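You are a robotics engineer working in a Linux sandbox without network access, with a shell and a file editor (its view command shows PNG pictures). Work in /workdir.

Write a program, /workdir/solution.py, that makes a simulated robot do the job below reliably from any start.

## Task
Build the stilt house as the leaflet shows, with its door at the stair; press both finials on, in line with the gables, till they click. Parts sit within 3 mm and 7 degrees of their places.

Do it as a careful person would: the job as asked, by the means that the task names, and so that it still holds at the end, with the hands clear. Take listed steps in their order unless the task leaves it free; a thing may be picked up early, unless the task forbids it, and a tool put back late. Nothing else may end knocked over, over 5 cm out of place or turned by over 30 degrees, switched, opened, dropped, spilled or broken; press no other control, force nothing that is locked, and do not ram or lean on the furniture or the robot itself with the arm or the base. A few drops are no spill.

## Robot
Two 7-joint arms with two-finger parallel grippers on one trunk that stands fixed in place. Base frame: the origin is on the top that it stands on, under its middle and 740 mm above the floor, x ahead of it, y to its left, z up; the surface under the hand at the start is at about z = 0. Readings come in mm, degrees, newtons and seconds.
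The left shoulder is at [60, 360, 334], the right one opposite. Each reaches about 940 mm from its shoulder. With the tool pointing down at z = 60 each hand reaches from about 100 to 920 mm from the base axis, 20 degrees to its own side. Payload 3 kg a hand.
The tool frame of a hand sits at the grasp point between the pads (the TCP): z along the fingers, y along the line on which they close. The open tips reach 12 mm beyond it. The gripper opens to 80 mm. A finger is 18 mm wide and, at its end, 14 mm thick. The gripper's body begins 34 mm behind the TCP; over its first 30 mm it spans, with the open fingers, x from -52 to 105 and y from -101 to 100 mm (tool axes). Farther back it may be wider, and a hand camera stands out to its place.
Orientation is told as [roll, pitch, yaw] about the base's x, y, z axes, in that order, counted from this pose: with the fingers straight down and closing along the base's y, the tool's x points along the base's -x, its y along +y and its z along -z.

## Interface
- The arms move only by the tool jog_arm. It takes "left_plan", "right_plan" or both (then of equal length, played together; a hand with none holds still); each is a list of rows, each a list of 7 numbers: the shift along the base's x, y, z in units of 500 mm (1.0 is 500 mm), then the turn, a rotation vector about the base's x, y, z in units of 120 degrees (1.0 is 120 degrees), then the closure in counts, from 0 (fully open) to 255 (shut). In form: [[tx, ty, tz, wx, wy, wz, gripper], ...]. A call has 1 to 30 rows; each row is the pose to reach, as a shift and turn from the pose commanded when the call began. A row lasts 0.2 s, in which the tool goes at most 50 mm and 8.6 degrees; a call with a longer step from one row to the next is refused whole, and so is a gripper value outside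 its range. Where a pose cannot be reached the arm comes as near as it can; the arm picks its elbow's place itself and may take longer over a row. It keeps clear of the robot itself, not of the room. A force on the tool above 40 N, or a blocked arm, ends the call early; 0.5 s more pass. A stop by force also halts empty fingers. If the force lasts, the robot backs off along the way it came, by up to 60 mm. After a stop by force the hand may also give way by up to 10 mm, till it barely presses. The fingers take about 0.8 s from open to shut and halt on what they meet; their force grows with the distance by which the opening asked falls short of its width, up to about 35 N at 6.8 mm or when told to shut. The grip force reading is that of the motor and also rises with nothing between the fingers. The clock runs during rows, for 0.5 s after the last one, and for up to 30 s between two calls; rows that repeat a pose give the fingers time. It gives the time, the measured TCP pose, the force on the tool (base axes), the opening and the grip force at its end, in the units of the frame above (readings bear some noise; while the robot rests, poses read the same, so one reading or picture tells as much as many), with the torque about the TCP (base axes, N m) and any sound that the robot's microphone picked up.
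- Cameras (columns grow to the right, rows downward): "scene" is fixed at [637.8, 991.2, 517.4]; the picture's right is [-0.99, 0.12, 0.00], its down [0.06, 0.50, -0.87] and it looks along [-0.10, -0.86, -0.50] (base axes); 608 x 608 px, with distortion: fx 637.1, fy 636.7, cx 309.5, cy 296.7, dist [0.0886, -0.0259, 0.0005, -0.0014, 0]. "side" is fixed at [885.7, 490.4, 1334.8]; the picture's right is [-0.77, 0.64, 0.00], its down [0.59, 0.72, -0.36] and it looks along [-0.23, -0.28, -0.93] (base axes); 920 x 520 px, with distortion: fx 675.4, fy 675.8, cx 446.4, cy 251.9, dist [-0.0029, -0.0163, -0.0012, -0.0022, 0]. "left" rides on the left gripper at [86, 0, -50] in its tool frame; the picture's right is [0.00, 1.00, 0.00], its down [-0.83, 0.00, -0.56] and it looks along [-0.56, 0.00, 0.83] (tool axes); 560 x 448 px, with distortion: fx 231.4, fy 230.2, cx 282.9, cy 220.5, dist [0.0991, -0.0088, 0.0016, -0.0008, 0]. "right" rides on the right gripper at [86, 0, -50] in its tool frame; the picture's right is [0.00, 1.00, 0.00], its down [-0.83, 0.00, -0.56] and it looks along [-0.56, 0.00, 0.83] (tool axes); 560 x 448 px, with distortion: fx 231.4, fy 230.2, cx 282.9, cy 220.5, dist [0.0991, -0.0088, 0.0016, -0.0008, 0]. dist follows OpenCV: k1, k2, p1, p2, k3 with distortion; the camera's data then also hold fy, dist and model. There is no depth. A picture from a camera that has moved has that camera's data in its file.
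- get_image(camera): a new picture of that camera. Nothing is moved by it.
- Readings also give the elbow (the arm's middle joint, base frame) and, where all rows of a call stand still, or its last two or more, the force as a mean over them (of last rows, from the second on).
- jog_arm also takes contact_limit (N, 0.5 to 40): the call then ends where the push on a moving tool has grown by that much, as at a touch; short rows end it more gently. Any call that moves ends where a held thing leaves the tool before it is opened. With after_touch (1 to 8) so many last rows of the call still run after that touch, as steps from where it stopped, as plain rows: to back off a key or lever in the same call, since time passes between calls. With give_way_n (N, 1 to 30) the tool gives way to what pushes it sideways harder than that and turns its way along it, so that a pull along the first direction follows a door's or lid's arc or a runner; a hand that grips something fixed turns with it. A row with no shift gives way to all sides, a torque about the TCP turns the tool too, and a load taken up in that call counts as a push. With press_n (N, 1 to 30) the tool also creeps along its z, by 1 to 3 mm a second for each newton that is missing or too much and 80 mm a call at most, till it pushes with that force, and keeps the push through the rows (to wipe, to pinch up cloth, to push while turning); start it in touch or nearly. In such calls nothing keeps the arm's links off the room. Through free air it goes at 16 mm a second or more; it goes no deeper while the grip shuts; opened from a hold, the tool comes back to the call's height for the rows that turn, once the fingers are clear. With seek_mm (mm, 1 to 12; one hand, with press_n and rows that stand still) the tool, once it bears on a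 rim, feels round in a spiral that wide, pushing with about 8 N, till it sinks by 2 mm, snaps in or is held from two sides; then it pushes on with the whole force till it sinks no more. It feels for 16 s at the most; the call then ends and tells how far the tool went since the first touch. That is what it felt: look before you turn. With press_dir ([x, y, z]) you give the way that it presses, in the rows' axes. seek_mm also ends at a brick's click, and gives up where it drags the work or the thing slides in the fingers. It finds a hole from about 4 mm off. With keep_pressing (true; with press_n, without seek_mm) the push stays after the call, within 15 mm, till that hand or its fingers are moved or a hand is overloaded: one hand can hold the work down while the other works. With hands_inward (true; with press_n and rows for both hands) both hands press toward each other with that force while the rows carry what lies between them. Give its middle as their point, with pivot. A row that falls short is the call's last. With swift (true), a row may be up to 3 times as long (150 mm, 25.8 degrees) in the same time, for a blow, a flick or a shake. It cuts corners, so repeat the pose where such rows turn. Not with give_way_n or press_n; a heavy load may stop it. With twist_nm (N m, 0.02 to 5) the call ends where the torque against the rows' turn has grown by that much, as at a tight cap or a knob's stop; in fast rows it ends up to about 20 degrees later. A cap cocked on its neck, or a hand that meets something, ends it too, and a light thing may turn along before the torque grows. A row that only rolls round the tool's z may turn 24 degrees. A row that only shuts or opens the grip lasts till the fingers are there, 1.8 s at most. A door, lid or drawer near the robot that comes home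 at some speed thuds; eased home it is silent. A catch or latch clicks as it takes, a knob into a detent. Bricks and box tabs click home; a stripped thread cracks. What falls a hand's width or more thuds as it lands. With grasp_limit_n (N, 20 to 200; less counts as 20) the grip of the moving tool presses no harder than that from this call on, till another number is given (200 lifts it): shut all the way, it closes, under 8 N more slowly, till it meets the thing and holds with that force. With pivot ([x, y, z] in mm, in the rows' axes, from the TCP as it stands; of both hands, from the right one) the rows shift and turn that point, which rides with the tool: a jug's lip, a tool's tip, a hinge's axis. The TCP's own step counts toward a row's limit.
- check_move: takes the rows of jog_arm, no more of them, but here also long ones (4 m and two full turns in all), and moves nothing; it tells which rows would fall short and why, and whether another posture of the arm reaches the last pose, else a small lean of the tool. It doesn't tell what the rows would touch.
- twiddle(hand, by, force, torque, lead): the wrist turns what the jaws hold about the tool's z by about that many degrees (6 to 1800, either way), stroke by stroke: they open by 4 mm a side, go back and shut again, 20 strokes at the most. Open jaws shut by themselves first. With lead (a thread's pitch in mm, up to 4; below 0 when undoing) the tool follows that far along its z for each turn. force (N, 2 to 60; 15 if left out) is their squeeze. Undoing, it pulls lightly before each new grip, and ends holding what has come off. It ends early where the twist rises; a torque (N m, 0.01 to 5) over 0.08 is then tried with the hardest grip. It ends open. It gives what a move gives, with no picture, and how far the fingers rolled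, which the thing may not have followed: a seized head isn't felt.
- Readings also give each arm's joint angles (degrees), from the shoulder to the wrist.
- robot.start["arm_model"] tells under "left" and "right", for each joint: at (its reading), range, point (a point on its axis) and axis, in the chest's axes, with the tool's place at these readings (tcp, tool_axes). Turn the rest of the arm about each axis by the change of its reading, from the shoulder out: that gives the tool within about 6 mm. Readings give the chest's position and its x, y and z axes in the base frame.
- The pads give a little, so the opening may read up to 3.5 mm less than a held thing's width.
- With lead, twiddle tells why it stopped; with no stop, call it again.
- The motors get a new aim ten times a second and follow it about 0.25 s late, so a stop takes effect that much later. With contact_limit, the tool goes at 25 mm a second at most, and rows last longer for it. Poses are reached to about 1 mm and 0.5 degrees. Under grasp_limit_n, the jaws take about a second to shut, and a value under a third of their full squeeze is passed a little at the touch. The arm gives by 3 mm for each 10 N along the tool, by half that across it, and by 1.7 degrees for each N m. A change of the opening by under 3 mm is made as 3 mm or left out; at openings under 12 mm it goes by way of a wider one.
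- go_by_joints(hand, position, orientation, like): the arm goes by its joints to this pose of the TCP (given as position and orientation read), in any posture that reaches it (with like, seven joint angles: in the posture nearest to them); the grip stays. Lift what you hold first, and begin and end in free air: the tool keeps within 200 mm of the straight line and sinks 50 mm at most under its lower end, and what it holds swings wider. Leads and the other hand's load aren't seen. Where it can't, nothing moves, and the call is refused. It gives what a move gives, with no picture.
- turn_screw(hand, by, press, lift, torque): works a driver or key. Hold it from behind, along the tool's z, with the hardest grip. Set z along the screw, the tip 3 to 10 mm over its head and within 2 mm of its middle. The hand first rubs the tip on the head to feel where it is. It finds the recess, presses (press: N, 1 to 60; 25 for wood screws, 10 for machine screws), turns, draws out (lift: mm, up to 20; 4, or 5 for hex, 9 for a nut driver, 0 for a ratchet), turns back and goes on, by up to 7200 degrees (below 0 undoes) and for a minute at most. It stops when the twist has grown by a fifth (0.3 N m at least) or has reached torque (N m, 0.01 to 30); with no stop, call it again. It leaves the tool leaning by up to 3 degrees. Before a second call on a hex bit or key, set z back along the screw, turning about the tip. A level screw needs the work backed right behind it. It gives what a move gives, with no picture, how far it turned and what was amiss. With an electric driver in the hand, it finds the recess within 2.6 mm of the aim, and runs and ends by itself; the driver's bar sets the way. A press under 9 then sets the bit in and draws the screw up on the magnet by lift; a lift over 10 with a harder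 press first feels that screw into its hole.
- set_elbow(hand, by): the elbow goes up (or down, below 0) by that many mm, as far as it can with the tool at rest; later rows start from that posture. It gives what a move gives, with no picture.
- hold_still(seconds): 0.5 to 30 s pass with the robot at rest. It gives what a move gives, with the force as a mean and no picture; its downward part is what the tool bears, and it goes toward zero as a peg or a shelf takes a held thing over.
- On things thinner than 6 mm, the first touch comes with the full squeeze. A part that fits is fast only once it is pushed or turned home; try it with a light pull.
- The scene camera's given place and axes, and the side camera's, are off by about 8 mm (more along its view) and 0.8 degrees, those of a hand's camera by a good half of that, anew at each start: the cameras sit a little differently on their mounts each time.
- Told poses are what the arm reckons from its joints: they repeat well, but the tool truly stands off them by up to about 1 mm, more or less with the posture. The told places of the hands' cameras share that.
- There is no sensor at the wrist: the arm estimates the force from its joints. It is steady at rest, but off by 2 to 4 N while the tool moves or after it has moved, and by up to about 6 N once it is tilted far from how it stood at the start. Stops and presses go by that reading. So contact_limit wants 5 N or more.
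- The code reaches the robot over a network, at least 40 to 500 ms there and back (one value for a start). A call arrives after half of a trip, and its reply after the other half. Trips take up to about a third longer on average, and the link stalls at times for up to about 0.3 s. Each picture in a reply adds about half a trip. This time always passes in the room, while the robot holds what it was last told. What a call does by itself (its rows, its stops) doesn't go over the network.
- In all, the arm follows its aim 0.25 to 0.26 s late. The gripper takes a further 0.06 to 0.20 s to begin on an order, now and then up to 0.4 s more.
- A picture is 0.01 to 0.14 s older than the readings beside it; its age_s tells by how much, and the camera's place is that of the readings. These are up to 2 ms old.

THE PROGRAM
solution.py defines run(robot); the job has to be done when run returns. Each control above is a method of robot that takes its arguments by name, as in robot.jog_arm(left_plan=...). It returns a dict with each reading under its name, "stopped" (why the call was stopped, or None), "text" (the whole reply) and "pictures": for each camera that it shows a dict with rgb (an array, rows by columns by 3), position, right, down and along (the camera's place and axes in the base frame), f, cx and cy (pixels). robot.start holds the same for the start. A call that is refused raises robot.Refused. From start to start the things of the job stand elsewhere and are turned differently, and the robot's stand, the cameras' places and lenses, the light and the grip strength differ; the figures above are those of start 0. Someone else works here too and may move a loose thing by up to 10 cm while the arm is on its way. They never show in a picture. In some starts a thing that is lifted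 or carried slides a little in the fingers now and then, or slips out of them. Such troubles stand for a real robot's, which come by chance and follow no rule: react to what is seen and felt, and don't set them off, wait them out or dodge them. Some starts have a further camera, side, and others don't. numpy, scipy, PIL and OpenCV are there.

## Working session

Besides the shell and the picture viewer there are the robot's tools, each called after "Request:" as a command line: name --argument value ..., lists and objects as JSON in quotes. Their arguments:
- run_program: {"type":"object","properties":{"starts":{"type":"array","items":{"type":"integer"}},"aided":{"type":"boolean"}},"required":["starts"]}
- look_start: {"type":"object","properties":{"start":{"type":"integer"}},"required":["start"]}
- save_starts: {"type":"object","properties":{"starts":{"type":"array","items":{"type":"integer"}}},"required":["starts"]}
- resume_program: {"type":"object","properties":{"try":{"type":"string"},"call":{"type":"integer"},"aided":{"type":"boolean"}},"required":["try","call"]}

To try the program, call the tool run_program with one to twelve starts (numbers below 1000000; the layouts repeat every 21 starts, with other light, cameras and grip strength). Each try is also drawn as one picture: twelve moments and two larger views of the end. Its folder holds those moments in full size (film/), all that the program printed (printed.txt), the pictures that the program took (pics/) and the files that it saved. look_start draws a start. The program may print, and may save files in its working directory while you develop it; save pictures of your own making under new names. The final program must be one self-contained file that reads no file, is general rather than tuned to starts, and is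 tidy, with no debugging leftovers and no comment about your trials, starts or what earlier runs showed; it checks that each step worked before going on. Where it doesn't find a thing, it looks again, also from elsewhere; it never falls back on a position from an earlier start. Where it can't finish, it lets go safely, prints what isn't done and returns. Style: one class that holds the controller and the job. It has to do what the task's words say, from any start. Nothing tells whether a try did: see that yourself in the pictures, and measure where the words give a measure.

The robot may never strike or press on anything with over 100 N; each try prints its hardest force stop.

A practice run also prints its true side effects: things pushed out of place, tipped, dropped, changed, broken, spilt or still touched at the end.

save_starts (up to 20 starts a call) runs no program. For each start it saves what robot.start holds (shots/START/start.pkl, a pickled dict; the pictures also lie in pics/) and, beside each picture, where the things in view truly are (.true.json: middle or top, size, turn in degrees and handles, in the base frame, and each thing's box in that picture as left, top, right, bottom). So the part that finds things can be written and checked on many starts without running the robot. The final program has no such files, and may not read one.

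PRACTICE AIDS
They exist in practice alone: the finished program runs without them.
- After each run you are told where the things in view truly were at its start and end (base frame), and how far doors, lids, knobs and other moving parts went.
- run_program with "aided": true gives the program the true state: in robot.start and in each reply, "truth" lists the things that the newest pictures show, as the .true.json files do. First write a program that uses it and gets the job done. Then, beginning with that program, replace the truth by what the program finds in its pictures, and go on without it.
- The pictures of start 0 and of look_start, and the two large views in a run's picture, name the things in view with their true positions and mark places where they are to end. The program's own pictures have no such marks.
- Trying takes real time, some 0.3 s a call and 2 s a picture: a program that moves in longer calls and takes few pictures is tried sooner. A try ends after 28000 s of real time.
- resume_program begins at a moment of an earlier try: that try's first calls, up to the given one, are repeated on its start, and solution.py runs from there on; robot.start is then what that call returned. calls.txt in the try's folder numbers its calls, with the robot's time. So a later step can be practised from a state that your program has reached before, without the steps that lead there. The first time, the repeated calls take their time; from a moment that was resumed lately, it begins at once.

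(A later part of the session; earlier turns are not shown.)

```bash
cd /workdir; cat src/p3_* src/p4_* 
```

```text
    # ------------------------------------------------------------------ the arms

    def make_arm(self, hand):
        start = self.robot.start
        model = start["arm_model"][hand]
        chest = self.pose(start["chest position"])
        chest[:3, :3] = np.transpose(start["chest axes"])
        home = self.pose(model["tcp"])
        home[:3, :3] = Rotation.from_matrix(np.transpose(model["tool_axes"])).as_matrix()
        return Record(name=hand, at=np.array(model["at"]), limits=np.array(model["range"]),
                      points=self.carry(chest, np.array(model["point"])), home=chest @ home,
                      axes=self.unit(np.array(model["axis"]) @ chest[:3, :3].T),
                      eye=np.eye(4), sightings=[], bias=np.zeros(3), white=None,
                      view=None, closure=0, load=None, grasp=None, width=0)

    def note_readings(self, reply):
        for hand, arm in self.arms.items():
            arm.told = self.pose(reply[f"{hand}_position"])
            arm.told[:3, :3] = Rotation.from_euler(
                "xyz", reply[f"{hand}_orientation"], degrees=True).as_matrix()
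            arm.told = arm.told @ self.TOOL_DOWN
            arm.tool = self.moved(arm.told, arm.bias)
            arm.joints = np.array(reply[f"{hand}_joint angles"], float)
            arm.opening = reply[f"{hand}_gripper_width"]
            arm.force = np.array(reply[f"{hand}_wrist_force"], float)
            if arm.load:
                arm.load.pose = arm.tool @ arm.grasp

    def other(self, arm):
        return self.arms["left" if arm.name == "right" else "right"]

    @staticmethod
    def chain(arm, joints):
        """The tool's pose, and a point and the axis of each joint, at these angles."""
        turns = Rotation.from_rotvec(arm.axes * np.radians(joints - arm.at)[:, None]).as_matrix()
        link, points, axes = np.eye(4), np.empty((7, 3)), np.empty((7, 3))
        for k, turn in enumerate(turns):
            points[k] = link[:3, :3] @ arm.points[k] + link[:3, 3]
            axes[k] = link[:3, :3] @ arm.axes[k]
            link[:3, :3] = link[:3, :3] @ turn
            link[:3, 3] = points[k] - link[:3, :3] @ arm.points[k]
        return link @ arm.home, points, axes

    def solve(self, arm, goal, joints, rounds=8):
        """Joint angles near the given ones that reach a pose, or None."""
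        low, high = arm.limits[:, 0] + 2, arm.limits[:, 1] - 2
        for _ in range(rounds):
            tool, points, axes = self.chain(arm, joints)
            shift, turn = self.difference(tool, goal)
            if norm(shift) < 1 and norm(turn) < 0.5:
                return joints
            error = np.concatenate([shift / 300, np.radians(turn)])
            error *= min(1, 0.5 / norm(error))
            rates = np.hstack([np.cross(axes, tool[:3, 3] - points) / 300, axes]).T
            for _ in range(2):
                step = np.degrees(rates.T @ np.linalg.solve(rates @ rates.T + 1e-3 * np.eye(6),
                                                            error))
                stuck = ((joints <= low) & (step < 0)) | ((joints >= high) & (step > 0))
                if not stuck.any():
                    break
                rates[:, stuck] = 0
            joints = np.clip(joints + step, low, high)
        return None

    def posture_for(self, arm, goal):
        """Joint angles for a pose, found from the plain posture that faces it."""
        x, y, _ = goal[:3, 3] - 200 * goal[:3, 2] - arm.points[0]
        joints = np.array([np.degrees(np.arctan2(y, x)) * arm.axes[0, 2], 10, 0, 125, 0, 45, 0])
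        tool, _, axes = self.chain(arm, joints)
        twist = self.twist(tool, goal) * np.sign(axes[6, 2])
        middle = arm.limits[6].mean()
        joints[6] = np.clip((twist - middle + 180) % 360 - 180 + middle, *arm.limits[6])
        return self.solve(arm, goal, joints, rounds=25)

    @staticmethod
    def twist(start, end):
        """The part about the vertical of the turn between two poses."""
        turn = end[:2, :3] @ start[:2, :3].T
        return np.degrees(np.arctan2(turn[1, 0] - turn[0, 1], turn[0, 0] + turn[1, 1]))

    def link_balls(self, arm):
        """Rows of middle and radius that enclose the arm from its elbow to its flange."""
        tool, points, axes = self.chain(arm, arm.joints)
        elbow, wrist, flange = points[3], points[4], points[6]
        back = axes[4] * np.sign(axes[4] @ (elbow - wrist))
        balls = [(*points[2], 72), (*elbow, 75), (*wrist, 56)]
        balls += [(*(wrist + back * length), 60) for length in (90, 170, 250, 330)]
        balls += [(*(wrist + back * length + axes[5] * side), 52)
                  for length in (0, 80) for side in (-70, 70)]
        balls += [(*(flange - tool[:3, 2] * length), 52) for length in (50, 105, 145)]
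        return np.array(balls)

    def foot_balls(self):
        """Rows of middle and radius that enclose the columns under both shoulders."""
        return np.array([(x + ahead, y, z, radius) for x, y, _ in
                         (arm.points[0] for arm in self.arms.values())
                         for ahead, z, radius in ((-25, 20, 105), (0, 110, 70), (0, 190, 68),
                                                  (0, 260, 75), (0, 335, 125))])

    def arm_balls(self, arm):
        """Rows of middle and radius that enclose the arm with its hand and its load."""
        hand = np.array([(0, -70, -70, 52), (0, 0, -70, 58), (0, 70, -70, 52), (0, 0, -130, 90),
                         (85, 0, -55, 30), (0, -35, -10, 38), (0, 35, -10, 38)], float)
        if arm.load:
            hand = np.vstack([hand, [*self.carry(arm.grasp, arm.load.shape.middle),
                                     arm.load.shape.radius]])
        hand[:, :3] = self.carry(arm.tool, hand[:, :3])
        return np.vstack([self.link_balls(arm), hand])

    @staticmethod
    def hand_boxes(opening):
        """The hand in its tool frame as boxes by two corners; the first four are the fingers."""
        half = opening / 2
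        return np.array([[(-9.5, half, -10), (9.5, half + 15, 12)],
                         [(-9.5, -half - 15, -10), (9.5, -half, 12)],
                         [(-11, half, -36), (11, half + 26, -10)],
                         [(-11, -half - 26, -36), (11, -half, -10)],
                         [(-21, -102, -52), (21, 102, -34)],
                         [(-32, -104, -105), (32, 104, -52)],
                         [(-53, -18, -88), (-27, 18, -37)],
                         [(70, -16, -75), (106, 16, -35)],
                         [(30, -8, -95), (75, 8, -55)],
                         [(-70, -88, -160), (70, 88, -105)]], float)

    # ------------------------------------------------------------------ moving

    def rows(self, arm, poses):
        """The rows that lead a tool from where it stands through these poses."""
        return [[*(shift / 500).tolist(), *(turn / 120).tolist(), arm.closure]
                for shift, turn in (self.difference(arm.tool, pose) for pose in poses)]

    def line(self, start, end, step=ROW_SHIFT):
        """Poses a row apart on the straight way between two poses."""
        shift, turn = self.difference(start, end)
        count = int(max(norm(shift) / step, norm(turn) / self.ROW_TURN)) + 1
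        return [self.moved(start, shift * k / count, turn * k / count) for k in range(1, count + 1)]

    def jog(self, arm, poses, **options):
        """Leads a tool through poses. Tells whether it went to their end without a stop."""
        for first in range(0, len(poses), 20):
            rows = self.rows(arm, poses[first:first + 20])
            reply = self.robot.jog_arm(**{f"{arm.name}_plan": rows}, **options)
            self.note_readings(reply)
            self.check_hold(arm)
            if reply["stopped"] or "out of reach" in reply["text"]:
                return False
        return True

    def check_hold(self, arm):
        if arm.load and arm.opening < arm.width - 3.5:
            arm.load.lost, kind, arm.load = True, arm.load.kind, None
            raise RuntimeError(f"the {kind} has left the fingers")

    def set_opening(self, arm, opening):
        arm.closure = int(round(255 * (1 - min(opening, self.FULL_OPENING) / self.FULL_OPENING)))
        self.jog(arm, [arm.tool])

    def arc(self, arm, start, end, twist):
        """Poses a row apart on a way round the shoulder, turning about the vertical by twist."""
        centre = arm.points[0, :2]
        near, far = (complex(*(pose[:2, 3] - centre)) for pose in (start, end))
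        sweep = np.angle(far / near)
        _, swing = self.difference(start, self.moved(end, turn=(0, 0, -twist)))
        rise = end[2, 3] - start[2, 3]
        length = norm([abs(far) - abs(near), sweep * max(abs(near), abs(far)), rise])
        count = int(max(length / self.ROW_SHIFT, norm([twist, norm(swing)]) / self.ROW_TURN)) + 1
        poses = []
        for share in np.arange(1, count + 1) / count:
            place = near * np.exp(1j * sweep * share) * (1 + (abs(far / near) - 1) * share) - near
            poses.append(self.moved(self.moved(start, turn=swing * share),
                                    (place.real, place.imag, rise * share), (0, 0, twist * share)))
        return poses

    def view_pose(self, target, distance, heading, dip):
        """The tool pose from which the camera looks at a point along a heading, dipping by dip."""
        tool = self.spun(heading) @ self.pose(turn=(0, dip - 56, 0)) @ self.TOOL_DOWN
        camera = np.array([86, 0, -50]) + distance * np.array([-0.56, 0, 0.83])
        return self.moved(tool, np.asarray(target) - tool[:3, :3] @ camera)
```

```bash
cd /workdir; cat src/p5_* src/p6_* 
```

```text
    # ------------------------------------------------------------------ pictures

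    def look(self, arm):
        return self.make_view(arm, self.robot.get_image(camera=arm.name)["pictures"][arm.name])

    def make_view(self, arm, picture):
        told = self.pose(picture["position"])
        axes = [picture[name] for name in ("right", "down", "along")]
        told[:3, :3] = Rotation.from_matrix(np.transpose(axes)).as_matrix()
        self.note_camera(arm, told)
        arm.view = Record(arm=arm, told=told, tool=arm.tool, offset=np.eye(4), play=0.0, maps=None,
                          image=cv2.GaussianBlur(picture["rgb"].astype(np.float32), (0, 0), 0.5),
                          focus=np.array([picture["f"], picture["fy"]]), lens=picture["dist"],
                          centre=np.array([picture["cx"], picture["cy"]]),
                          **self.shades(arm, self.other(arm)))
        return arm.view

    def shades(self, arm, other):
        """The robot's own parts that may hide things from an arm's camera."""
        balls = [self.link_balls(arm)[:7], self.link_balls(other), self.feet]
        hands = [(arm.tool, self.box_planes(self.hand_boxes(arm.opening)[:7])),
                 (other.tool, self.box_planes(self.hand_boxes(other.opening)))]
        return {"balls": np.vstack(balls), "hands": hands}

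    def imagined_view(self, arm, other):
        """The view, without its picture, that an arm would have with both arms standing so."""
        return self.changed(arm.view, told=arm.tool @ inv(arm.view.tool) @ arm.view.told,
                            offset=np.eye(4), **self.shades(arm, other))

    def note_camera(self, arm, camera):
        """Takes the tool's pose from that of its camera, which is told more exactly."""
        arm.sightings.append((arm.told, camera))
        system = [np.hstack([tool[:3, :3], np.eye(3)]) for tool, _ in arm.sightings[:10]]
        gaps = [seen[:3, 3] - tool[:3, 3] for tool, seen in arm.sightings[:10]]
        system += [np.diag([0.02] * 3 + [0.5] * 3)]
        gaps += [0.02 * self.CAMERA_PLACE, np.zeros(3)]
        mount = np.linalg.lstsq(np.vstack(system), np.concatenate(gaps), rcond=None)[0][:3]
        arm.bias = camera[:3, 3] - self.carry(arm.told, mount)
        arm.tool = self.moved(arm.told, arm.bias)

    @staticmethod
    def box_planes(boxes):
        normals = np.vstack([np.eye(3), -np.eye(3)])
        return [np.column_stack([normals, np.concatenate([-high, low])]) for low, high in boxes]

    @staticmethod
    def camera(view):
        return view.told @ view.arm.eye @ view.offset

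    @staticmethod
    def project(view, points):
        """Pixels of points in a camera's own frame; far outside for those out of its sight."""
        depth = np.maximum(points[..., 2], 1e-3)
        x, y = points[..., 0] / depth, points[..., 1] / depth
        square = np.minimum(x * x + y * y, 3)
        k1, k2, p1, p2, k3, fx, fy, cx, cy = np.r_[view.lens, view.focus, view.centre].tolist()
        stretch = 1 + square * (k1 + square * (k2 + square * k3)) + 2 * (p2 * x + p1 * y)
        columns = np.where(square < 3, (x * stretch + p2 * square) * fx + cx, -1e4)
        return np.stack([columns, (y * stretch + p1 * square) * fy + cy], axis=-1)

    @staticmethod
    def in_picture(view, pixels, rim=4):
        height, width = view.image.shape[:2]
        x, y = pixels[..., 0], pixels[..., 1]
        return (x > rim) & (y > rim) & (x < width - 1 - rim) & (y < height - 1 - rim)

    @staticmethod
    def ball_entry(balls, origin, ends):
        """The share of each way from the origin at which it first enters one of the balls."""
        ways, middles = ends - origin, balls[:, :3] - origin
        squares, along = (ways * ways) @ np.ones(3), middles @ ways.T
        room = along ** 2 - np.outer(norm(middles, axis=1) ** 2 - balls[:, 3] ** 2, squares)
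        entry = (along - np.sqrt(np.maximum(room, 0))) / squares
        return np.where((room > 0) & (entry > 0), entry, np.inf).min(axis=0)

    def solid_entry(self, pose, solids, origin, ends):
        """The share of each way from the origin at which it first enters one of the solids."""
        ways, origin = ((ends - origin) @ pose[:3, :3]).T, self.carry(inv(pose), origin)
        first = np.full(len(ends), np.inf)
        for planes in solids:
            rates = planes[:, :3] @ ways + 1e-9
            shares = -(planes[:, :3] @ origin + planes[:, 3] + 0.15)[:, None] / rates
            entry = np.where(rates < 0, shares, -np.inf).max(axis=0)
            hit = (entry > 0) & (entry < np.where(rates > 0, shares, np.inf).min(axis=0))
            first = np.where(hit, np.minimum(first, entry), first)
        return first

    def sight(self, view, points, things):
        """The share of each line of sight to these points that is free; over 1 where all is."""
        origin = self.camera(view)[:3, 3]
        free = self.ball_entry(view.balls, origin, points)
        for pose, solids in view.hands:
            free = np.minimum(free, self.solid_entry(pose, solids, origin, points))
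        for thing in things:
            ball = np.append(self.middle(thing), thing.shape.radius)
            near = self.ball_entry(ball[None], origin, points) < 1
            near |= norm(ball[:3] - origin) < ball[3]
            if near.any():
                entry = self.solid_entry(thing.pose, thing.shape.planes, origin, points[near])
                free[near] = np.minimum(free[near], entry)
        return free

    def middle(self, thing):
        return self.carry(thing.pose, thing.shape.middle)

    # ------------------------------------------------------------------ laying shapes over edges

    @staticmethod
    def facing(points, normals, origins):
        """About the cosine between each normal and the way from its point to each origin."""
        distances = norm(origins - points.mean(axis=0), axis=-1, keepdims=True)
        return (origins @ normals.T - (points * normals).sum(axis=1)) / distances

    def shown(self, edges, origins):
        """Which edges show from these places: outlines, sharp creases and painted lines."""
        first, second = (self.facing(edges[:, :3], edges[:, k:k + 3], origins) for k in (6, 9))
        bend = (edges[:, 6:9] * edges[:, 9:]).sum(axis=1)
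        marked = (bend < 0.8) | (bend > 0.9999)
        return ((first > 0) != (second > 0)) | (marked & (np.minimum(first, second) > 0.1))

    def visible_edges(self, view, thing, others):
        """Edge points of a thing in the camera's frame, with pixels, normals and weights."""
        seen, edges = inv(self.camera(view)) @ thing.pose, thing.shape.edges
        edges = edges[self.shown(edges, inv(seen)[:3, 3])]
        edges = edges[self.in_picture(view, self.project(view, self.carry(seen, edges[:, :3])))]
        edges = edges[self.sight(view, self.carry(thing.pose, edges[:, :3]), others) > 1]
        points = self.carry(seen, edges[:, :3])
        pixels = self.project(view, points)
        along = self.project(view, points + 0.1 * edges[:, 3:6] @ seen[:3, :3].T) - pixels
        weights = np.minimum(norm(along, axis=1) * 10 * thing.shape.step / 2, 1)
        return points, pixels, self.unit(along)[:, ::-1] * (-1, 1), weights

    @staticmethod
    def nearest_edge(view, pixels, normals, reach):
        """How far along each normal the picture's nearest good edge lies, and its strength."""
        steps = np.arange(-reach - 1, reach + 1.01, 0.5)
        profile = 0
        for aside in (-1, 0, 1):
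            places = pixels + aside * normals[:, ::-1] * (1, -1)
            places = (places[:, None] + normals[:, None] * steps[:, None]).astype(np.float32)
            profile = profile + cv2.remap(view.image, places, None, cv2.INTER_CUBIC,
                                          borderMode=cv2.BORDER_REPLICATE) / 3
        slope = norm(profile[:, 2:] - profile[:, :-2], axis=2)
        before, here, after, steps = slope[:, :-2], slope[:, 1:-1], slope[:, 2:], steps[2:-2]
        merit = here * ((here >= after) & (here > before)) * np.exp(-1.4 * (steps / reach) ** 2)
        best = np.arange(len(merit)), merit.argmax(axis=1)
        curve = np.minimum((before - 2 * here + after)[best], -1e-6)
        found = merit[best] > 0
        return (steps[best[1]] + 0.25 * (before - after)[best] / curve) * found, here[best] * found

    def edge_equations(self, view, thing, pivot, others, reach):
        """How edge pixels move with a thing and with the camera, how far they should, how surely."""
        points, pixels, normals, weights = self.visible_edges(view, thing, others)
        if len(points) < 5:
            return None
        gaps, strengths = self.nearest_edge(view, pixels, normals, reach)
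        weights *= np.clip((strengths - 3) / 15, 0, 1) / (1 + (gaps / (0.3 * reach)) ** 2) ** 2
        rates = np.column_stack([((self.project(view, points + 0.01 * axis) - pixels)
                                  * normals).sum(axis=1) * 100 for axis in np.eye(3)])
        camera = self.camera(view)
        outer = rates @ camera[:3, :3].T
        levers = self.carry(camera, points) - pivot
        return (np.hstack([outer, np.radians(np.cross(levers, outer))]),
                -np.hstack([rates, np.radians(np.cross(points, rates))]),
                gaps, weights / (0.4 + 0.15 * reach) ** 2)

    def fit(self, views, groups, reaches=(4, 3, 2, 1.5, 1.5), eyes=()):
        """Moves groups of things until their edges lie on those of the pictures.

        Each group comes with its spread, by which it may well be off. Each view may move by about
        its play, and the cameras of the arms in eyes may move on their mounts.
        """
        things = [thing for group, _ in groups for thing in group]
        others = things + self.without(self.things, things)
        spreads = [spread for _, spread in groups] + [self.spread(6, 1.5)] * len(eyes)
        spreads += [self.spread(view.play, view.play / 6) for view in views]
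        starts = [[thing.pose for thing in group] for group, _ in groups]
        mounts = [arm.eye for arm in eyes]
        values = np.array([np.zeros(6)] * (len(groups) + len(eyes))
                          + [np.linalg.pinv(spread) @ np.r_[self.difference(np.eye(4), view.offset)]
                             for view, spread in zip(views, spreads[-len(views):])])
        for reach in reaches:
            system, pull = np.eye(values.size), -values.ravel()
            for slot, view in enumerate(views, len(groups) + len(eyes)):
                slots = [slot] + [k for k, arm in enumerate(eyes, len(groups)) if arm is view.arm]
                for index, (group, _) in enumerate(groups):
                    for by_group, by_camera, gaps, weights in filter(None, (
                            self.edge_equations(view, thing, group[0].pose[:3, 3], others, reach)
                            for thing in group)):
                        rows = np.hstack([by_group @ spreads[index]]
                                         + [by_camera @ spreads[k] for k in slots])
                        columns = np.concatenate([6 * k + np.arange(6) for k in [index] + slots])
                        system[np.ix_(columns, columns)] += rows.T @ (rows * weights[:, None])
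                        pull[columns] += rows.T @ (weights * gaps)
            values += np.linalg.solve(system, pull).reshape(-1, 6)
            changes = iter(np.split(spread @ value, 2) for spread, value in zip(spreads, values))
            for (group, _), poses in zip(groups, starts):
                motion = self.moved(poses[0], *next(changes)) @ inv(poses[0])
                for thing, pose in zip(group, poses):
                    thing.pose = motion @ pose
            for arm, mount in zip(eyes, mounts):
                arm.eye = mount @ self.pose(*next(changes))
            for view in views:
                view.offset = self.pose(*next(changes))

    @staticmethod
    def spread(shifts, turns, axes=np.eye(4)):
        """Likely shifts and turns along and about a pose's axes, as the columns of a matrix."""
        sizes = np.concatenate([np.broadcast_to(shifts, 3), np.broadcast_to(turns, 3)])
        return np.kron(np.eye(2), axes[:3, :3]) * sizes

    @staticmethod
    def without(things, left_out):
        return [thing for thing in things if not any(thing is each for each in left_out)]

    @staticmethod
    def changed(record, **changes):
        """A copy of a record with some fields changed, for trying things out."""
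        return Record(**{**vars(record), **changes})

    def make_thing(self, kind, pose):
        return Record(kind=kind, shape=self.shapes[kind], pose=pose, seat=None, lost=False)

    # ------------------------------------------------------------------ finding things

    def balance_white(self, view):
        """Takes the colour that the table has in a camera as its white."""
        grid = np.mgrid[250:700:12, -400:650:12, 0:1].reshape(3, -1).T.astype(float)
        pixels = self.project(view, self.carry(inv(self.camera(view)), grid))
        x, y = pixels[self.in_picture(view, pixels)].astype(int).T
        colours = view.image[y, x] + 1
        view.arm.white = np.median(colours / colours[:, 1:2], axis=0).astype(np.float32)

    def maps(self, view):
        """Where a picture has each colour, and edges in eight directions; coarse and fine."""
        if view.maps is None:
            if view.arm.white is None:
                self.balance_white(view)
            hue, saturation, value = cv2.split(
                cv2.cvtColor(view.image / view.arm.white, cv2.COLOR_RGB2HSV))
            hue = (hue + 60) % 360 - 60
            tints = [(low <= hue) & (hue <= high) & (pale <= saturation) & (saturation <= deep)
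                     for low, high, pale, deep in self.TINTS.values()]
            smooth = cv2.GaussianBlur(view.image, (0, 0), 0.7) * 150 / np.median(value)
            down, right = np.gradient(smooth, axis=(0, 1))
            slopes = np.array([norm(right * np.sin(angle) - down * np.cos(angle), axis=2)
                               for angle in np.arange(8, dtype=np.float32) * np.pi / 8])
            edges = np.clip((slopes - 0.7 * np.roll(slopes, 4, axis=0) - 2) / 7, 0, 1)
            view.tints, view.relief = np.array(tints), edges.max(axis=0) > 0.5
            tints = np.array(tints, np.float32)
            view.maps = [(np.uint8(255 * uniform_filter(tints, (1, size, size)).clip(0, 1)),
                          np.uint8(255 * uniform_filter(maximum_filter(edges, (1, size - 2, size - 2)),
                                                        (1, size, size)).clip(0, 1)))
                         for size in (7, 3)]
        return view.maps

    def rays(self, view, pixels):
        """The directions of pixels in the base frame, one unit deep."""
        flat = (pixels - view.centre) / view.focus
        flat = cv2.undistortPoints(flat[:, None], np.eye(3), view.lens)[:, 0]
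        return np.column_stack([flat, np.ones(len(flat))]) @ self.camera(view)[:3, :3].T

    def depths(self, view, things):
        """A coarse map of the depth at which the robot or a known thing is seen."""
        height, width = view.image.shape[:2]
        grid = np.mgrid[:height:self.DEPTH_GRID, :width:self.DEPTH_GRID] + self.DEPTH_GRID / 2
        ends = self.camera(view)[:3, 3] + 2000 * self.rays(view, grid.reshape(2, -1).T[:, ::-1])
        return 2000 * self.sight(view, ends, things).reshape(grid.shape[1:])

    def guesses(self, shape, rests, view, count):
        """Poses that bring some spot of a shape onto some unexplained pixel of its colour."""
        self.maps(view)
        colour = self.COLOURS.index(shape.colour)
        alike = [thing for thing in self.things if shape.colour == "grey"
                 or colour in thing.shape.colours or thing.kind in ("leaflet", "roof")]
        free = ~maximum_filter(np.isfinite(self.depths(view, alike)), 3)
        cue = view.tints[colour] & (view.relief if shape.colour == "grey" else True)
        y, x = np.nonzero(cue)
        pixels = np.column_stack([x, y])[free[y // self.DEPTH_GRID, x // self.DEPTH_GRID]]
        if len(pixels) < 5:
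            return np.zeros((0, 4, 4))
        rays = self.rays(view, self.random.choice(pixels, count).astype(float))
        poses = self.pose(turn=np.outer(self.random.uniform(0, 360, count), (0, 0, 1)))
        poses = poses @ self.random.choice(rests, count)
        spots = self.random.choice(shape.skin[shape.colours == colour, :3], count)
        spots = np.einsum("nij,nj->ni", poses[:, :3, :3], spots) + poses[:, :3, 3]
        origin = self.camera(view)[:3, 3]
        lengths = (spots[:, 2] - origin[2]) / rays[:, 2]
        poses[:, :3, 3] += origin + rays * lengths[:, None] - spots
        return poses[lengths > 0]

    def sample(self, view, depths, seen, points):
        """Pixel columns and rows of a shape's points at many poses, and which of them are in sight."""
        points = (seen[:, :3, :3] @ points.T + seen[:, :3, 3:]).transpose(0, 2, 1)
        pixels = self.project(view, points)
        inside = self.in_picture(view, pixels)
        x, y = (np.round(pixels[..., k] * inside).astype(int) for k in (0, 1))
        inside &= depths[y // self.DEPTH_GRID, x // self.DEPTH_GRID] > points[..., 2] - 4
        return x, y, inside, points

    def scores(self, shape, poses, views, depths, level):
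        """How well the colours and the edges of the pictures suit a shape at each of many poses."""
        skin, colours = np.float32(shape.skin[:60 + 60 * level]), shape.colours[:60 + 60 * level]
        edges = np.float32(shape.edges[:100 + 250 * level])
        groups = (colours[:, None] == np.unique(colours)).astype(float)
        tint, tinted, edge, edged = 0, 0, 0, 0
        for view, depth in zip(views, depths):
            tint_map, edge_map = self.maps(view)[level]
            seen = np.float32(inv(self.camera(view)) @ poses)
            origins = inv(seen)[:, :3, 3]
            x, y, inside, _ = self.sample(view, depth, seen, skin[:, :3])
            inside &= self.facing(skin[:, :3], skin[:, 3:], origins) > 0.2
            tint += (tint_map[colours, y, x] * inside) @ groups / 255
            tinted += inside @ groups
            x, y, inside, points = self.sample(view, depth, seen, edges[:, :3])
            inside &= self.shown(edges, origins)
            along = seen[:, :3, :3] @ edges[:, 3:6].T
            right, down = (along[:, k] * points[..., 2] - along[:, 2] * points[..., k] for k in (0, 1))
            direction = np.round(np.arctan2(down, right) * 8 / np.pi).astype(int)
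            edge += (edge_map[direction % 8, y, x] * inside).sum(axis=1) / 255
            edged += inside.sum(axis=1)
        return (tint / (tinted + 2)).mean(axis=1) * edge / (edged + 0.08 * len(edges))

    def alike(self, shape, pose, poses):
        """Which of the poses are about the same as the first."""
        shifts = norm((poses - pose)[:, :3] @ np.append(shape.middle, 1), axis=1)
        return (shifts < 4 + 0.08 * shape.radius) & (norm((poses - pose)[:, :3, :3], axis=(1, 2)) < 0.7)

    def best_poses(self, shape, poses, scores, count):
        best, scores = [], scores.copy()
        while len(best) < count and scores.max() > 0:
            best.append(poses[scores.argmax()])
            scores[self.alike(shape, best[-1], poses)] = 0
        return np.array(best).reshape(-1, 4, 4)

    def narrow_down(self, shape, poses, views, things, spread):
        """The few best of many poses, after trying others about them within a shrinking spread."""
        depths = [self.depths(view, things) for view in views]
        for level, count, scale in ((0, 30, 1), (0, 20, 0.6), (0, 12, 0.35), (1, 8, 0.17), (1, 4, 0)):
            if len(poses):
                scores = np.concatenate([self.scores(shape, part, views, depths, level)
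                                         for part in np.array_split(poses, len(poses) // 500 + 1)])
                poses = self.best_poses(shape, poses, scores, count)
            if len(poses) and scale:
                poses = np.vstack([poses, self.scattered(np.repeat(poses, 40, 0), spread * scale)])
        return poses

    def scattered(self, poses, spread):
        changes = self.random.normal(size=(len(poses), 6)) @ spread.T
        return self.moved(poses, changes[:, :3], changes[:, 3:])

    def merit(self, thing, views):
        """How well a thing's edges and colours show where it is taken to be, from 0 to 1."""
        others = [thing] + self.without(self.things, [thing])
        shape, hits, total, matches, counts = thing.shape, 0, 10, 0, 0
        skin, colours = shape.skin[:200], shape.colours[:200]
        groups = (colours[:, None] == np.unique(colours)).astype(float)
        for view in views:
            _, pixels, normals, weights = self.visible_edges(view, thing, others)
            if len(pixels) < 5:
                continue
            gaps, strengths = self.nearest_edge(view, pixels, normals, 2)
            hits += weights @ (np.clip((strengths - 3) / 6, 0, 1) * np.exp(-(gaps / 0.9) ** 2))
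            total += weights.sum()
            points = self.carry(thing.pose, skin[:, :3])
            pixels = self.project(view, self.carry(inv(self.camera(view)), points))
            origin = (inv(thing.pose) @ self.camera(view))[:3, 3]
            inside = self.in_picture(view, pixels) & (self.sight(view, points, others) > 1)
            inside &= self.facing(skin[:, :3], skin[:, 3:], origin) > 0.3
            x, y = np.round(pixels * inside[:, None]).astype(int).T
            self.maps(view)
            matches += (view.tints[colours, y, x] & inside) @ groups
            counts += inside @ groups
        return hits / total * np.mean((matches + 1) / (counts + 2))

    def on_level(self, shift, turn):
        """The spread of a thing that lies on a level top."""
        return self.spread((shift, shift, 0.4), (0.1, 0.1, turn))

    def on_table(self, places):
        return (places[:, 0] > 80) & (places[:, 0] < 900) & (abs(places[:, 1] - 150) < 620)

    def clashes(self, thing):
        """Whether a thing would reach into a known one."""
        points = self.carry(thing.pose, thing.shape.skin[:200, :3] - 2 * thing.shape.skin[:200, 3:])
        return any(self.covered(each.shape.planes, self.carry(inv(each.pose), points)).mean() > 0.15
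                   for each in self.without(self.things, [thing]) if each.kind not in self.RACKS)

    def find(self, kind, views, rests, allowed=None, tries=1500):
        """The best thing of a kind that the views show and that is not known yet, with its merit."""
        shape, best, best_merit = self.shapes[kind], None, 0
        poses = np.vstack([self.guesses(shape, rests, view, tries) for view in views])
        poses = poses[(allowed or self.on_table)(poses[:, :3] @ np.append(shape.middle, 1))]
        spread = self.spread((7, 7, 0), (0, 0, min(20, 500 / shape.radius)))
        for pose in self.narrow_down(shape, poses, views, self.things, spread):
            thing = self.make_thing(kind, pose)
            self.fit(views, [([thing], self.on_level(3, 6))], reaches=(3, 2, 2, 1.5))
            merit = 0 if self.clashes(thing) else self.merit(thing, views)
            if merit > best_merit:
                best, best_merit = thing, merit
        return best, best_merit
```

```bash
cd /workdir; cat src/p7_* src/p8_* 
```

```text
    # ------------------------------------------------------------------ keeping clear

    def standing(self, *left_out):
        """The known things that no hand holds."""
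        return self.without(self.things, [*left_out, *(arm.load for arm in self.arms.values())])

    @staticmethod
    def box_distances(boxes, points):
        """The distance of each column of points from the nearest of some boxes."""
        outside = np.maximum(boxes[:, 0, :, None] - points, points - boxes[:, 1, :, None])
        return np.sqrt((np.maximum(outside, 0) ** 2).sum(axis=1).min(axis=0))

    def box_gap(self, boxes, pose, things, most=25.0):
        """How far boxes in a pose's frame are from some things."""
        inverse = inv(pose)
        for thing in things:
            seen, doubt = inverse @ thing.pose, 8 if thing.kind == "leaflet" else 0
            middle = self.carry(seen, thing.shape.middle)
            reach = abs(seen[:3, :3]) @ thing.shape.half + most + doubt
            near = ((boxes[:, 0] < middle + reach) & (boxes[:, 1] > middle - reach)).all(axis=1)
            if most > 0 and near.any():
                points = np.float32(seen[:3, :3]) @ thing.shape.cloud + np.float32(seen[:3, 3:])
                most = min(most, self.box_distances(np.float32(boxes[near]), points).min() - doubt)
        return most

    @staticmethod
    def least(boxes, pose, axis):
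        """The least coordinate along one of the base's axes of boxes in a pose's frame."""
        return (boxes * pose[axis, :3]).min(axis=1).sum(axis=1).min() + pose[axis, 3]

    def hand_gap(self, tool, opening, things, most=25.0):
        """How far a hand is from things, from the shoulders' columns and from what lies behind."""
        boxes, feet = self.hand_boxes(opening), self.feet
        columns = self.box_distances(boxes, self.carry(inv(tool), feet[:, :3]).T) - feet[:, 3]
        if self.least(boxes[:2], tool, 2) < 1:
            return 0
        gap = min(self.least(boxes[2:], tool, 2), self.least(boxes, tool, 0), columns.min() - 8)
        return self.box_gap(boxes, tool, things, min(gap, most))

    def load_gap(self, shape, pose, things):
        box = np.array([[shape.middle - shape.half, shape.middle + shape.half]])
        return min(self.carry(pose, shape.corners)[:, 2].min(), self.box_gap(box, pose, things))

    def link_gap(self, arm, things):
        """How far an arm's links are from the table and from things."""
        balls = self.link_balls(arm)
        gap = (balls[:, 2] - balls[:, 3]).min()
        for thing in things:
            reach = norm(balls[:, :3] - self.middle(thing), axis=1) - thing.shape.radius
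            near = balls[reach - balls[:, 3] < 25]
            if len(near):
                points = self.carry(thing.pose, thing.shape.cloud.T[::3])
                gap = min(gap, (cdist(near[:, :3], points) - near[:, 3:]).min() - 5)
        return gap

    def gap_between(self, arm, other):
        first, second = self.arm_balls(arm), self.arm_balls(other)
        return (cdist(first[:, :3], second[:, :3]) - first[:, 3:] - second[:, 3]).min()

    def gap(self, arm):
        """How far an arm with its hand and load is from all else."""
        things = self.standing()
        gaps = [self.hand_gap(arm.tool, arm.opening, things), self.link_gap(arm, things),
                self.gap_between(arm, self.other(arm))]
        if arm.load:
            gaps.append(self.load_gap(arm.load.shape, arm.tool @ arm.grasp, things))
        return min(gaps)

    def stance(self, arm, tool, **changes):
        """An arm as it would stand with its tool at a pose, or None if it does not reach it."""
        joints = self.posture_for(arm, tool)
        if joints is None or abs(arm.limits - joints[:, None]).min() < 4:
            return None
        return self.changed(arm, tool=tool, joints=joints, **changes)

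    def follow(self, arm, poses):
        """An arm as it would stand at each of these poses in turn, or None if it falls short."""
        stances = []
        for pose in poses:
            joints = self.solve(arm, pose, (stances or [arm])[-1].joints)
            if joints is None:
                return None
            stances.append(self.changed(arm, tool=pose, joints=joints))
        return stances

    def upright(self, arm, tool):
        """A pose near the given one with the fingers straight down, well out from the shoulder."""
        out = tool[:2, 3] - arm.points[0, :2]
        place = (*(arm.points[0, :2] + self.unit(out) * np.clip(norm(out), 380, 600)), tool[2, 3])
        return self.pose(place, (0, 0, self.twist(self.TOOL_DOWN, tool))) @ self.TOOL_DOWN

    def ways(self, arm, goal):
        """Lists of corners by which a tool might go to a pose, the plainest first."""
        for straighten, height in itertools.product((False, True), (0, 170, 240, 310, 390)):
            ends = [self.raised(pose, max(0, height - pose[2, 3])) for pose in (arm.tool, goal)]
            if straighten:
                yield [self.upright(arm, pose) for pose in ends] + [goal]
                ends[1:1] = [self.upright(arm, pose) for pose in ends]
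            yield ends + [goal]

    def route(self, arm, goal):
        """Poses a row apart on a clear way to a pose, or None."""
        slack = min(self.gap(arm) - 1, self.TRAVEL_GAP)
        for corners in self.ways(arm, goal):
            stances = [arm]
            for corner in corners:
                start = stances[-1]
                if np.allclose(start.tool, corner, atol=0.01):
                    continue
                twist = self.twist(start.tool, corner)
                leg = (self.follow(start, self.arc(arm, start.tool, corner, twist)) or
                       self.follow(start, self.arc(arm, start.tool, corner,
                                                   twist - 360 * np.sign(twist))))
                if not leg or any(self.gap(each) < min(
                        self.TRAVEL_GAP - 3, slack + 0.2 * norm(each.tool - arm.tool)) for each in leg):
                    break
                stances += leg + leg[-1:]
            else:
                return [each.tool for each in stances[1:-1]]
        return None

    def try_travel(self, arm, goal):
        poses = self.route(arm, goal)
        return poses is not None and self.jog(arm, poses)

    def park(self, arm):
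        """Takes an arm up and out to its own side."""
        side = np.sign(arm.points[0, 1])
        for x, y in ((480, 440), (420, 540), (560, 380)):
            if self.try_travel(arm, self.pose((x, side * y, 320)) @ self.TOOL_DOWN):
                return

    def travel(self, arm, goal):
        """Takes a tool to a pose, after sending the other arm aside if that is in the way."""
        if not self.try_travel(arm, goal):
            self.park(self.other(arm))
            if not self.try_travel(arm, goal):
                raise RuntimeError(f"the {arm.name} hand finds no way")

    # ------------------------------------------------------------------ choosing grips

    def grasps(self, shape):
        """The ways to hold a part: its pose in the tool frame, the width and a cost for each."""
        if shape.grasps is None:
            shape.grasps = []
            part = Record(kind="part", shape=shape, pose=np.eye(4))
            first = shape.pinches[0][0]
            for point, axis, width, backs in shape.pinches:
                pinch = self.pose(point)
                across = np.array((0, 1, 0) if axis[2] else (0, 0, -1))
                pinch[:3, :3] = np.transpose([np.cross(axis, across), axis, across])
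                for angle, flip, back in itertools.product(range(0, 360, 10), (0, 180), backs):
                    tool = pinch @ self.pose(turn=(0, angle, 0)) @ self.pose((0, 0, -back), (0, 0, flip))
                    if self.box_gap(self.hand_boxes(width + 6), tool, [part], most=3) > 2:
                        cost = back + 0.3 * norm(np.subtract(point, first))
                        shape.grasps.append(Record(pose=inv(tool), width=width, cost=cost))
        return shape.grasps

    def room_at(self, thing, pose, grasp, slacks):
        """A cost for how tight it is to come down on a part at a pose, and the best opening."""
        tool, things = pose @ inv(grasp.pose), self.standing(thing)
        part, best = self.changed(thing, pose=pose), (np.inf, None)
        for slack in slacks:
            opening, gap = min(grasp.width + 2 * slack, self.FULL_OPENING), np.inf
            for passing in (self.raised(tool, height) for height in (0, 12, 30, 60)):
                gap = min(gap, self.hand_gap(passing, opening, things, most=10))
                if gap < 2:
                    return best
                if self.box_gap(self.hand_boxes(opening), passing, [part], most=2) < 2:
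                    break
            else:
                best = min(best, (max(0, 9 - gap) ** 2 + 1.5 * (slacks[-1] - slack), opening))
        return best

    def access(self, arm, thing, pose, grasp, opening):
        """An arm's stances at a part with this pose and clear above it, or None if it has none."""
        tool, things = pose @ inv(grasp.pose), self.standing(thing)
        stance = self.stance(arm, tool, opening=opening)
        if not stance:
            return None
        for top in (self.raised(tool, rise) for rise in range(30, 200, 10)):
            if min(self.hand_gap(top, opening, things + [self.changed(thing, pose=pose)]),
                   self.load_gap(thing.shape, top @ grasp.pose, things)) >= self.TRAVEL_GAP:
                break
        way = self.follow(stance, self.line(tool, top))
        if not way or min(self.link_gap(each, things) for each in [stance] + way) < self.TRAVEL_GAP:
            return None
        return Record(low=stance, top=way[-1])

    def awkwardness(self, arm, tool):
        """A cost for a pose that grows with its lean, and with its distance across the robot."""
        return (self.lean(tool, (0, 0, -1)) ** 1.5 / 8
                + 0.15 * max(0, -tool[1, 3] * np.sign(arm.points[0, 1])))

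    def plan_move(self, thing, goals, arms, spurned=()):
        """An arm, a grip and one of the goals that suit each other, with room to spare, or None."""
        options = []
        for arm, grasp in itertools.product(arms, self.grasps(thing.shape)):
            tool = thing.pose @ inv(grasp.pose)
            if self.lean(tool, (0, 0, -1)) > 65 or any(grasp is each for each in spurned):
                continue
            cost = grasp.cost + self.awkwardness(arm, tool) + 25 * (arm is not arms[0])
            for index, goal in enumerate(goals):
                end = goal @ inv(grasp.pose)
                if self.lean(end, (0, 0, -1)) < 95:
                    turn = sum(abs(self.twist(self.TOOL_DOWN, pose)) for pose in (tool, end))
                    options.append((cost + self.awkwardness(arm, end) + 0.02 * turn, arm, grasp, index))
        known = {}

        def once(method, *key, arguments):
            if (method, *key) not in known:
                known[method, *key] = method(*arguments)
            return known[method, *key]

        queue = [(cost, number, None) for number, (cost, *_) in enumerate(options)]
        heapq.heapify(queue)
        while queue:
            cost, number, openings = heapq.heappop(queue)
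            _, arm, grasp, index = options[number]
            ends = [(pose, slacks, (pose @ inv(grasp.pose) + 0.013).round(1).tobytes())
                    for pose, slacks in ((thing.pose, (4, 7, 10)), (goals[index], (3, 5, 8)))]
            found = []
            for k, (pose, slacks, key) in enumerate(ends):
                if openings is None:
                    found.append(once(self.room_at, key, arguments=(thing, pose, grasp, slacks)))
                    cost += found[-1][0]
                else:
                    found.append(once(self.access, arm.name, key,
                                      arguments=(arm, thing, pose, grasp, openings[k])))
                if cost == np.inf or not found[-1]:
                    break
            else:
                if openings is not None:
                    return Record(arm=arm, grasp=grasp, index=index, pick=found[0], place=found[1])
                heapq.heappush(queue, (cost, number, [opening for _, opening in found]))
        return None

    # ------------------------------------------------------------------ the watching hand

    def watch_worth(self, watcher, worker, thing):
        """How much a watching camera adds to what the working hand's own camera sees of a part."""
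        view = self.imagined_view(watcher, worker)
        weights = self.visible_edges(view, thing, [thing] + self.standing())[3]
        rays = self.unit(np.array([self.camera(view)[:3, 3], self.carry(worker.tool, self.CAMERA_PLACE)])
                         - self.middle(thing))
        return weights.sum() * norm(np.cross(*rays)) / norm(self.camera(view)[:3, 3] - self.middle(thing))

    def post_watcher(self, thing, stances):
        """Takes the other hand to where it sees a part at its pose, clear of the worker's stances."""
        worker = stances[0]
        watcher, posts = self.other(worker), []
        side = np.sign(watcher.points[0, 1])
        tools = [self.view_pose(self.middle(thing), distance, -side * heading, dip)
                 for heading in range(10, 171, 20) for distance in (250, 300, 370) for dip in (28, 42)]
        for stance in [watcher] + [self.stance(watcher, tool) for tool in tools]:
            if (stance and min(self.gap_between(stance, each) for each in stances) > 30
                    and self.hand_gap(stance.tool, stance.opening, self.standing()) > 20
                    and self.link_gap(stance, self.standing()) > 20):
                worth = self.watch_worth(stance, worker, thing)
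                posts.append((worth * (1.3 if stance is watcher else 1), stance.tool))
        for _, tool in sorted(posts, key=lambda post: -post[0])[:6]:
            if self.try_travel(watcher, tool):
                return
        self.park(watcher)
```

```bash
cd /workdir; cat src/p90* src/p91* src/p92*
```

```text
    # ------------------------------------------------------------------ taking stock

    def look_from(self, arm, target, distance, heading, dip):
        """A view of a point from there, or None if the hand does not get there."""
        tool = self.view_pose(target, distance, heading, dip)
        if self.stance(arm, tool) and self.try_travel(arm, tool):
            return self.look(arm)
        return None

    def look_over(self, hand):
        """Views from high up of a hand's side of the table."""
        views = [self.look_from(self.arms[hand], *outlook) for outlook in self.OUTLOOKS[hand]]
        return [view for view in views if view]

    def first_rests(self, kind):
        """How a part is laid out for the job."""
        heights = {"stilt": 6, "gable": 16, "window wall": 16, "door wall": 16, "finial": 8}
        return self.pose([(0, 0, heights.get(kind, 0))], (0, 90 * (kind == "finial"), 0))

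    def discover(self, kind, views):
        thing, merit = self.find(kind, views, self.first_rests(kind), tries=2500)
        if merit < 0.2:
            raise RuntimeError(f"no {kind} is seen")
        self.things.append(thing)
        return thing

    def calibrate(self, views, things, reaches):
        """Finds how both cameras sit on their mounts from things that many views share."""
        for view in views:
            view.play = 0.3
        groups = [([thing], self.on_level(4, 4)) for thing in things]
        self.fit(views, groups, reaches, eyes=list(self.arms.values()))

    def tell_walls_apart(self, views):
        """Swaps the two walls if the views suit that better."""
        walls = [thing for thing in self.things if thing.kind in ("window wall", "door wall")]
        merits = []
        for _ in range(2):
            walls[0].pose, walls[1].pose = walls[1].pose, walls[0].pose
            merits.append(sum(self.merit(wall, views) for wall in walls))
        if merits[0] > merits[1]:
            walls[0].pose, walls[1].pose = walls[1].pose, walls[0].pose

    def take_stock(self):
        """Finds the board, the leaflet and all parts, and calibrates both cameras on them."""
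        sides = {hand: self.look_over(hand) for hand in ("right", "left")}
        views = sides["right"] + sides["left"]
        self.board = self.discover("board", views)
        self.calibrate(views, [self.board], (10, 7, 5, 3, 2, 2))
        self.discover("leaflet", views)
        for kind in ("roof", "floor"):
            self.discover(kind, sides["left"])
        for kind in ("window wall", "door wall", "gable", "gable") + ("stilt",) * 4:
            thing = self.discover(kind, sides["right"])
            self.things.append(self.make_thing(self.RACKS[kind != "stilt"], thing.pose))
        self.tell_walls_apart(sides["right"])
        for kind in ("jar", "finial", "finial", "stair"):
            self.discover(kind, sides["left"])
        for arm in self.arms.values():
            side = np.sign(arm.points[0, 1])
            near = (self.look_from(arm, self.middle(self.board), 240, -side * heading, dip)
                    for heading, dip in ((160, 75), (80, 55), (0, 70)))
            views += [view for view in near if view]
            self.park(arm)
        parts = [thing for thing in self.things if thing.kind not in (*self.RACKS, "leaflet")]
        self.calibrate(views, parts, (4, 3, 2, 1.5, 1.5))

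    # ------------------------------------------------------------------ picking and placing

    def house(self):
        return [self.board] + [thing for thing in self.things if thing.seat]

    def glide(self, arm, goal, step=ROW_SHIFT, **options):
        return self.jog(arm, self.line(arm.tool, goal, step), **options)

    def confirm(self, thing, views):
        """Measures a lying part anew; it counts as lost if the views do not show it there."""
        turn = 0 if thing.kind == "jar" else 6
        self.fit(views, [([thing], self.on_level(3, turn))], (8, 6, 4, 3, 2, 1.5, 1.5))
        thing.lost = self.merit(thing, views) < 0.3
        if thing.lost:
            raise RuntimeError(f"the {thing.kind} is not where it was")

    def pick(self, thing, plan):
        arm = plan.arm
        self.set_opening(arm, plan.pick.low.opening)
        self.travel(arm, plan.pick.top.tool)
        self.confirm(thing, [self.look(arm)])
        rise = plan.pick.top.tool[2, 3] - plan.pick.low.tool[2, 3]
        tool = thing.pose @ inv(plan.grasp.pose)
        self.glide(arm, self.raised(tool, rise))
        if not self.glide(arm, tool, 10, contact_limit=9):
            raise RuntimeError(f"the hand meets something on its way to the {thing.kind}")
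        self.set_opening(arm, 0)
        arm.load, arm.grasp, arm.width = thing, inv(arm.tool) @ thing.pose, plan.grasp.width
        self.check_hold(arm)
        self.glide(arm, self.raised(tool, 15), 5)
        self.glide(arm, self.raised(tool, rise), 20)

    def both_views(self, arm):
        """A view of each hand, and the house measured anew as the working hand sees it."""
        views = [self.look(arm), self.look(self.other(arm))]
        views[0].play, views[1].play = 0.15, 1.0
        self.fit(views, [(self.house(), self.spread((1.5, 1.5, 0.4), (0.02, 0.02, 0.5)))], (5, 3, 2))
        return views

    def measure_load(self, arm, base):
        """Measures how a part sits in the fingers, and where the part that is to bear it is."""
        views, load = self.both_views(arm), arm.load
        groups = [([load], self.spread((2, 0.5, 2), (0.7, 3, 0.7), arm.tool)),
                  ([base], self.spread((0.4, 0.4, 0.3), (0.1, 0.1, 0.3)))]
        if base is not self.board:
            groups.append((self.without(self.house(), [base]), self.spread(0.2, 0.05)))
        self.fit(views, groups, (5, 3, 2, 1.5, 1.5))
        arm.grasp = inv(arm.tool) @ load.pose
        return self.merit(load, views)

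    def lower(self, arm, goal, entry):
        """Lowers a held part into its place. Tells how far above it the part has stopped."""
        tool = goal @ inv(arm.grasp)
        self.glide(arm, self.raised(tool, entry + 2), 5)
        self.glide(arm, self.raised(tool, -0.8), 1.5, contact_limit=8)
        return arm.tool[2, 3] - tool[2, 3]

    def release(self, arm, access):
        rise = access.top.tool[2, 3] - access.low.tool[2, 3]
        arm.load = None
        self.set_opening(arm, access.low.opening)
        self.glide(arm, self.raised(arm.tool, 12), 6)
        self.glide(arm, self.raised(arm.tool, rise - 12), 20)

    def place(self, thing, plan, seat, twin):
        arm = plan.arm
        self.travel(arm, plan.place.top.tool)
        self.measure_load(arm, seat.base)
        self.glide(arm, self.raised(seat.base.pose @ seat.pose @ twin @ inv(arm.grasp), seat.entry + 7), 15)
        self.measure_load(arm, seat.base)
        goal = seat.base.pose @ seat.pose @ twin
        for offset in [(0, 0), *self.oval(0, 0, 1.1, 6), *self.oval(0, 0, 2.2, 10)]:
            if self.lower(arm, self.moved(goal, (*offset, 0)), seat.entry) < 0.35 * seat.entry:
                break
        else:
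            raise RuntimeError(f"the {thing.kind} does not go in")
        self.release(arm, plan.place)
        thing.pose = thing.pose @ inv(twin)

    def check_seat(self, arm, thing, seat):
        """Looks whether a part that was let go sits in its place."""
        views = self.both_views(arm)
        thing.pose = seat.base.pose @ seat.pose
        turn = 0 if thing.kind == "jar" else 3
        self.fit(views, [([thing], self.spread(1.5, (2, 2, turn)))], (4, 3, 2, 1.5, 1.5))
        shift, turn = self.difference(seat.base.pose @ seat.pose, thing.pose)
        return self.merit(thing, views) > 0.3 and norm(shift) < 2.3 and norm(turn) < 5

    # ------------------------------------------------------------------ the job

    def seats(self):
        """The leaflet's steps: each part, what bears it, its place there, and how deep it goes in."""
        steps = [("stilt", "board", (x, y, 6), 0, 12) for y in (44, 2) for x in (-44, 44)]
        steps += [("floor", "board", (0, 23, 66), 0, 11),
                  ("window wall", "floor", (0, 35.5, 8), 0, 8),
                  ("door wall", "floor", (0, -35.5, 8), 0, 8),
                  ("gable", "floor", (-59.5, 0, 8), 90, 8), ("gable", "floor", (59.5, 0, 8), 90, 8),
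                  ("jar", "board", (47, -62, 14), 0, 5), ("stair", "board", (0, -53.5, 14), 0, 5),
                  ("roof", "floor", (0, 0, 40.3), 0, 12),
                  ("finial", "roof", (-57, 0, 82), 0, 8), ("finial", "roof", (57, 0, 82), 0, 8)]
        return [Record(kind=kind, base=self.of_kind(base)[0], entry=entry,
                       pose=self.pose(place, (0, 0, yaw))) for kind, base, place, yaw, entry in steps]

    def of_kind(self, kind):
        return [thing for thing in self.things if thing.kind == kind]

    def fill(self, seat):
        things = [thing for thing in self.of_kind(seat.kind) if not thing.seat]
        for thing in sorted(things, key=lambda each: -each.pose[0, 3]):
            twins = thing.shape.twins
            if seat.kind == "finial":
                twins = [self.spun(yaw) for yaw in range(0, 360, 20)]
            arms = sorted(self.arms.values(), key=lambda arm: -arm.points[0, 1] * thing.pose[1, 3])
            goals = [seat.base.pose @ seat.pose @ twin for twin in twins]
            plan = self.plan_move(thing, goals, arms)
            if plan:
                break
        else:
            raise RuntimeError(f"no grip is found for the {seat.kind}")
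        held = {"load": thing, "grasp": plan.grasp.pose, "opening": plan.grasp.width}
        hover = self.changed(plan.place.low, tool=self.raised(plan.place.low.tool, seat.entry + 7), **held)
        self.post_watcher(self.changed(thing, pose=hover.tool @ hover.grasp),
                          [hover, plan.place.top, plan.pick.low, plan.pick.top])
        self.pick(thing, plan)
        self.place(thing, plan, seat, twins[plan.index])
        self.check_seat(plan.arm, thing, seat)
        thing.seat = seat

    def build(self):
        self.take_stock()
        for seat in self.seats():
            self.fill(seat)
        for arm in self.arms.values():
            self.park(arm)


def run(robot):
    StiltHouseBuilder(robot).build()
```

```bash
cd /workdir; sed -i "s/robot = Rec(robot) if not hasattr(robot, 'replaying') else robot/robot = Rec(robot) if 'replaying' not in vars(type(robot)) else robot/" dev/harness.py; dev/build.sh dev "LIMIT=9"; ls runs | tail -3
```

```text
008_start57
008_start60
009_start0
```

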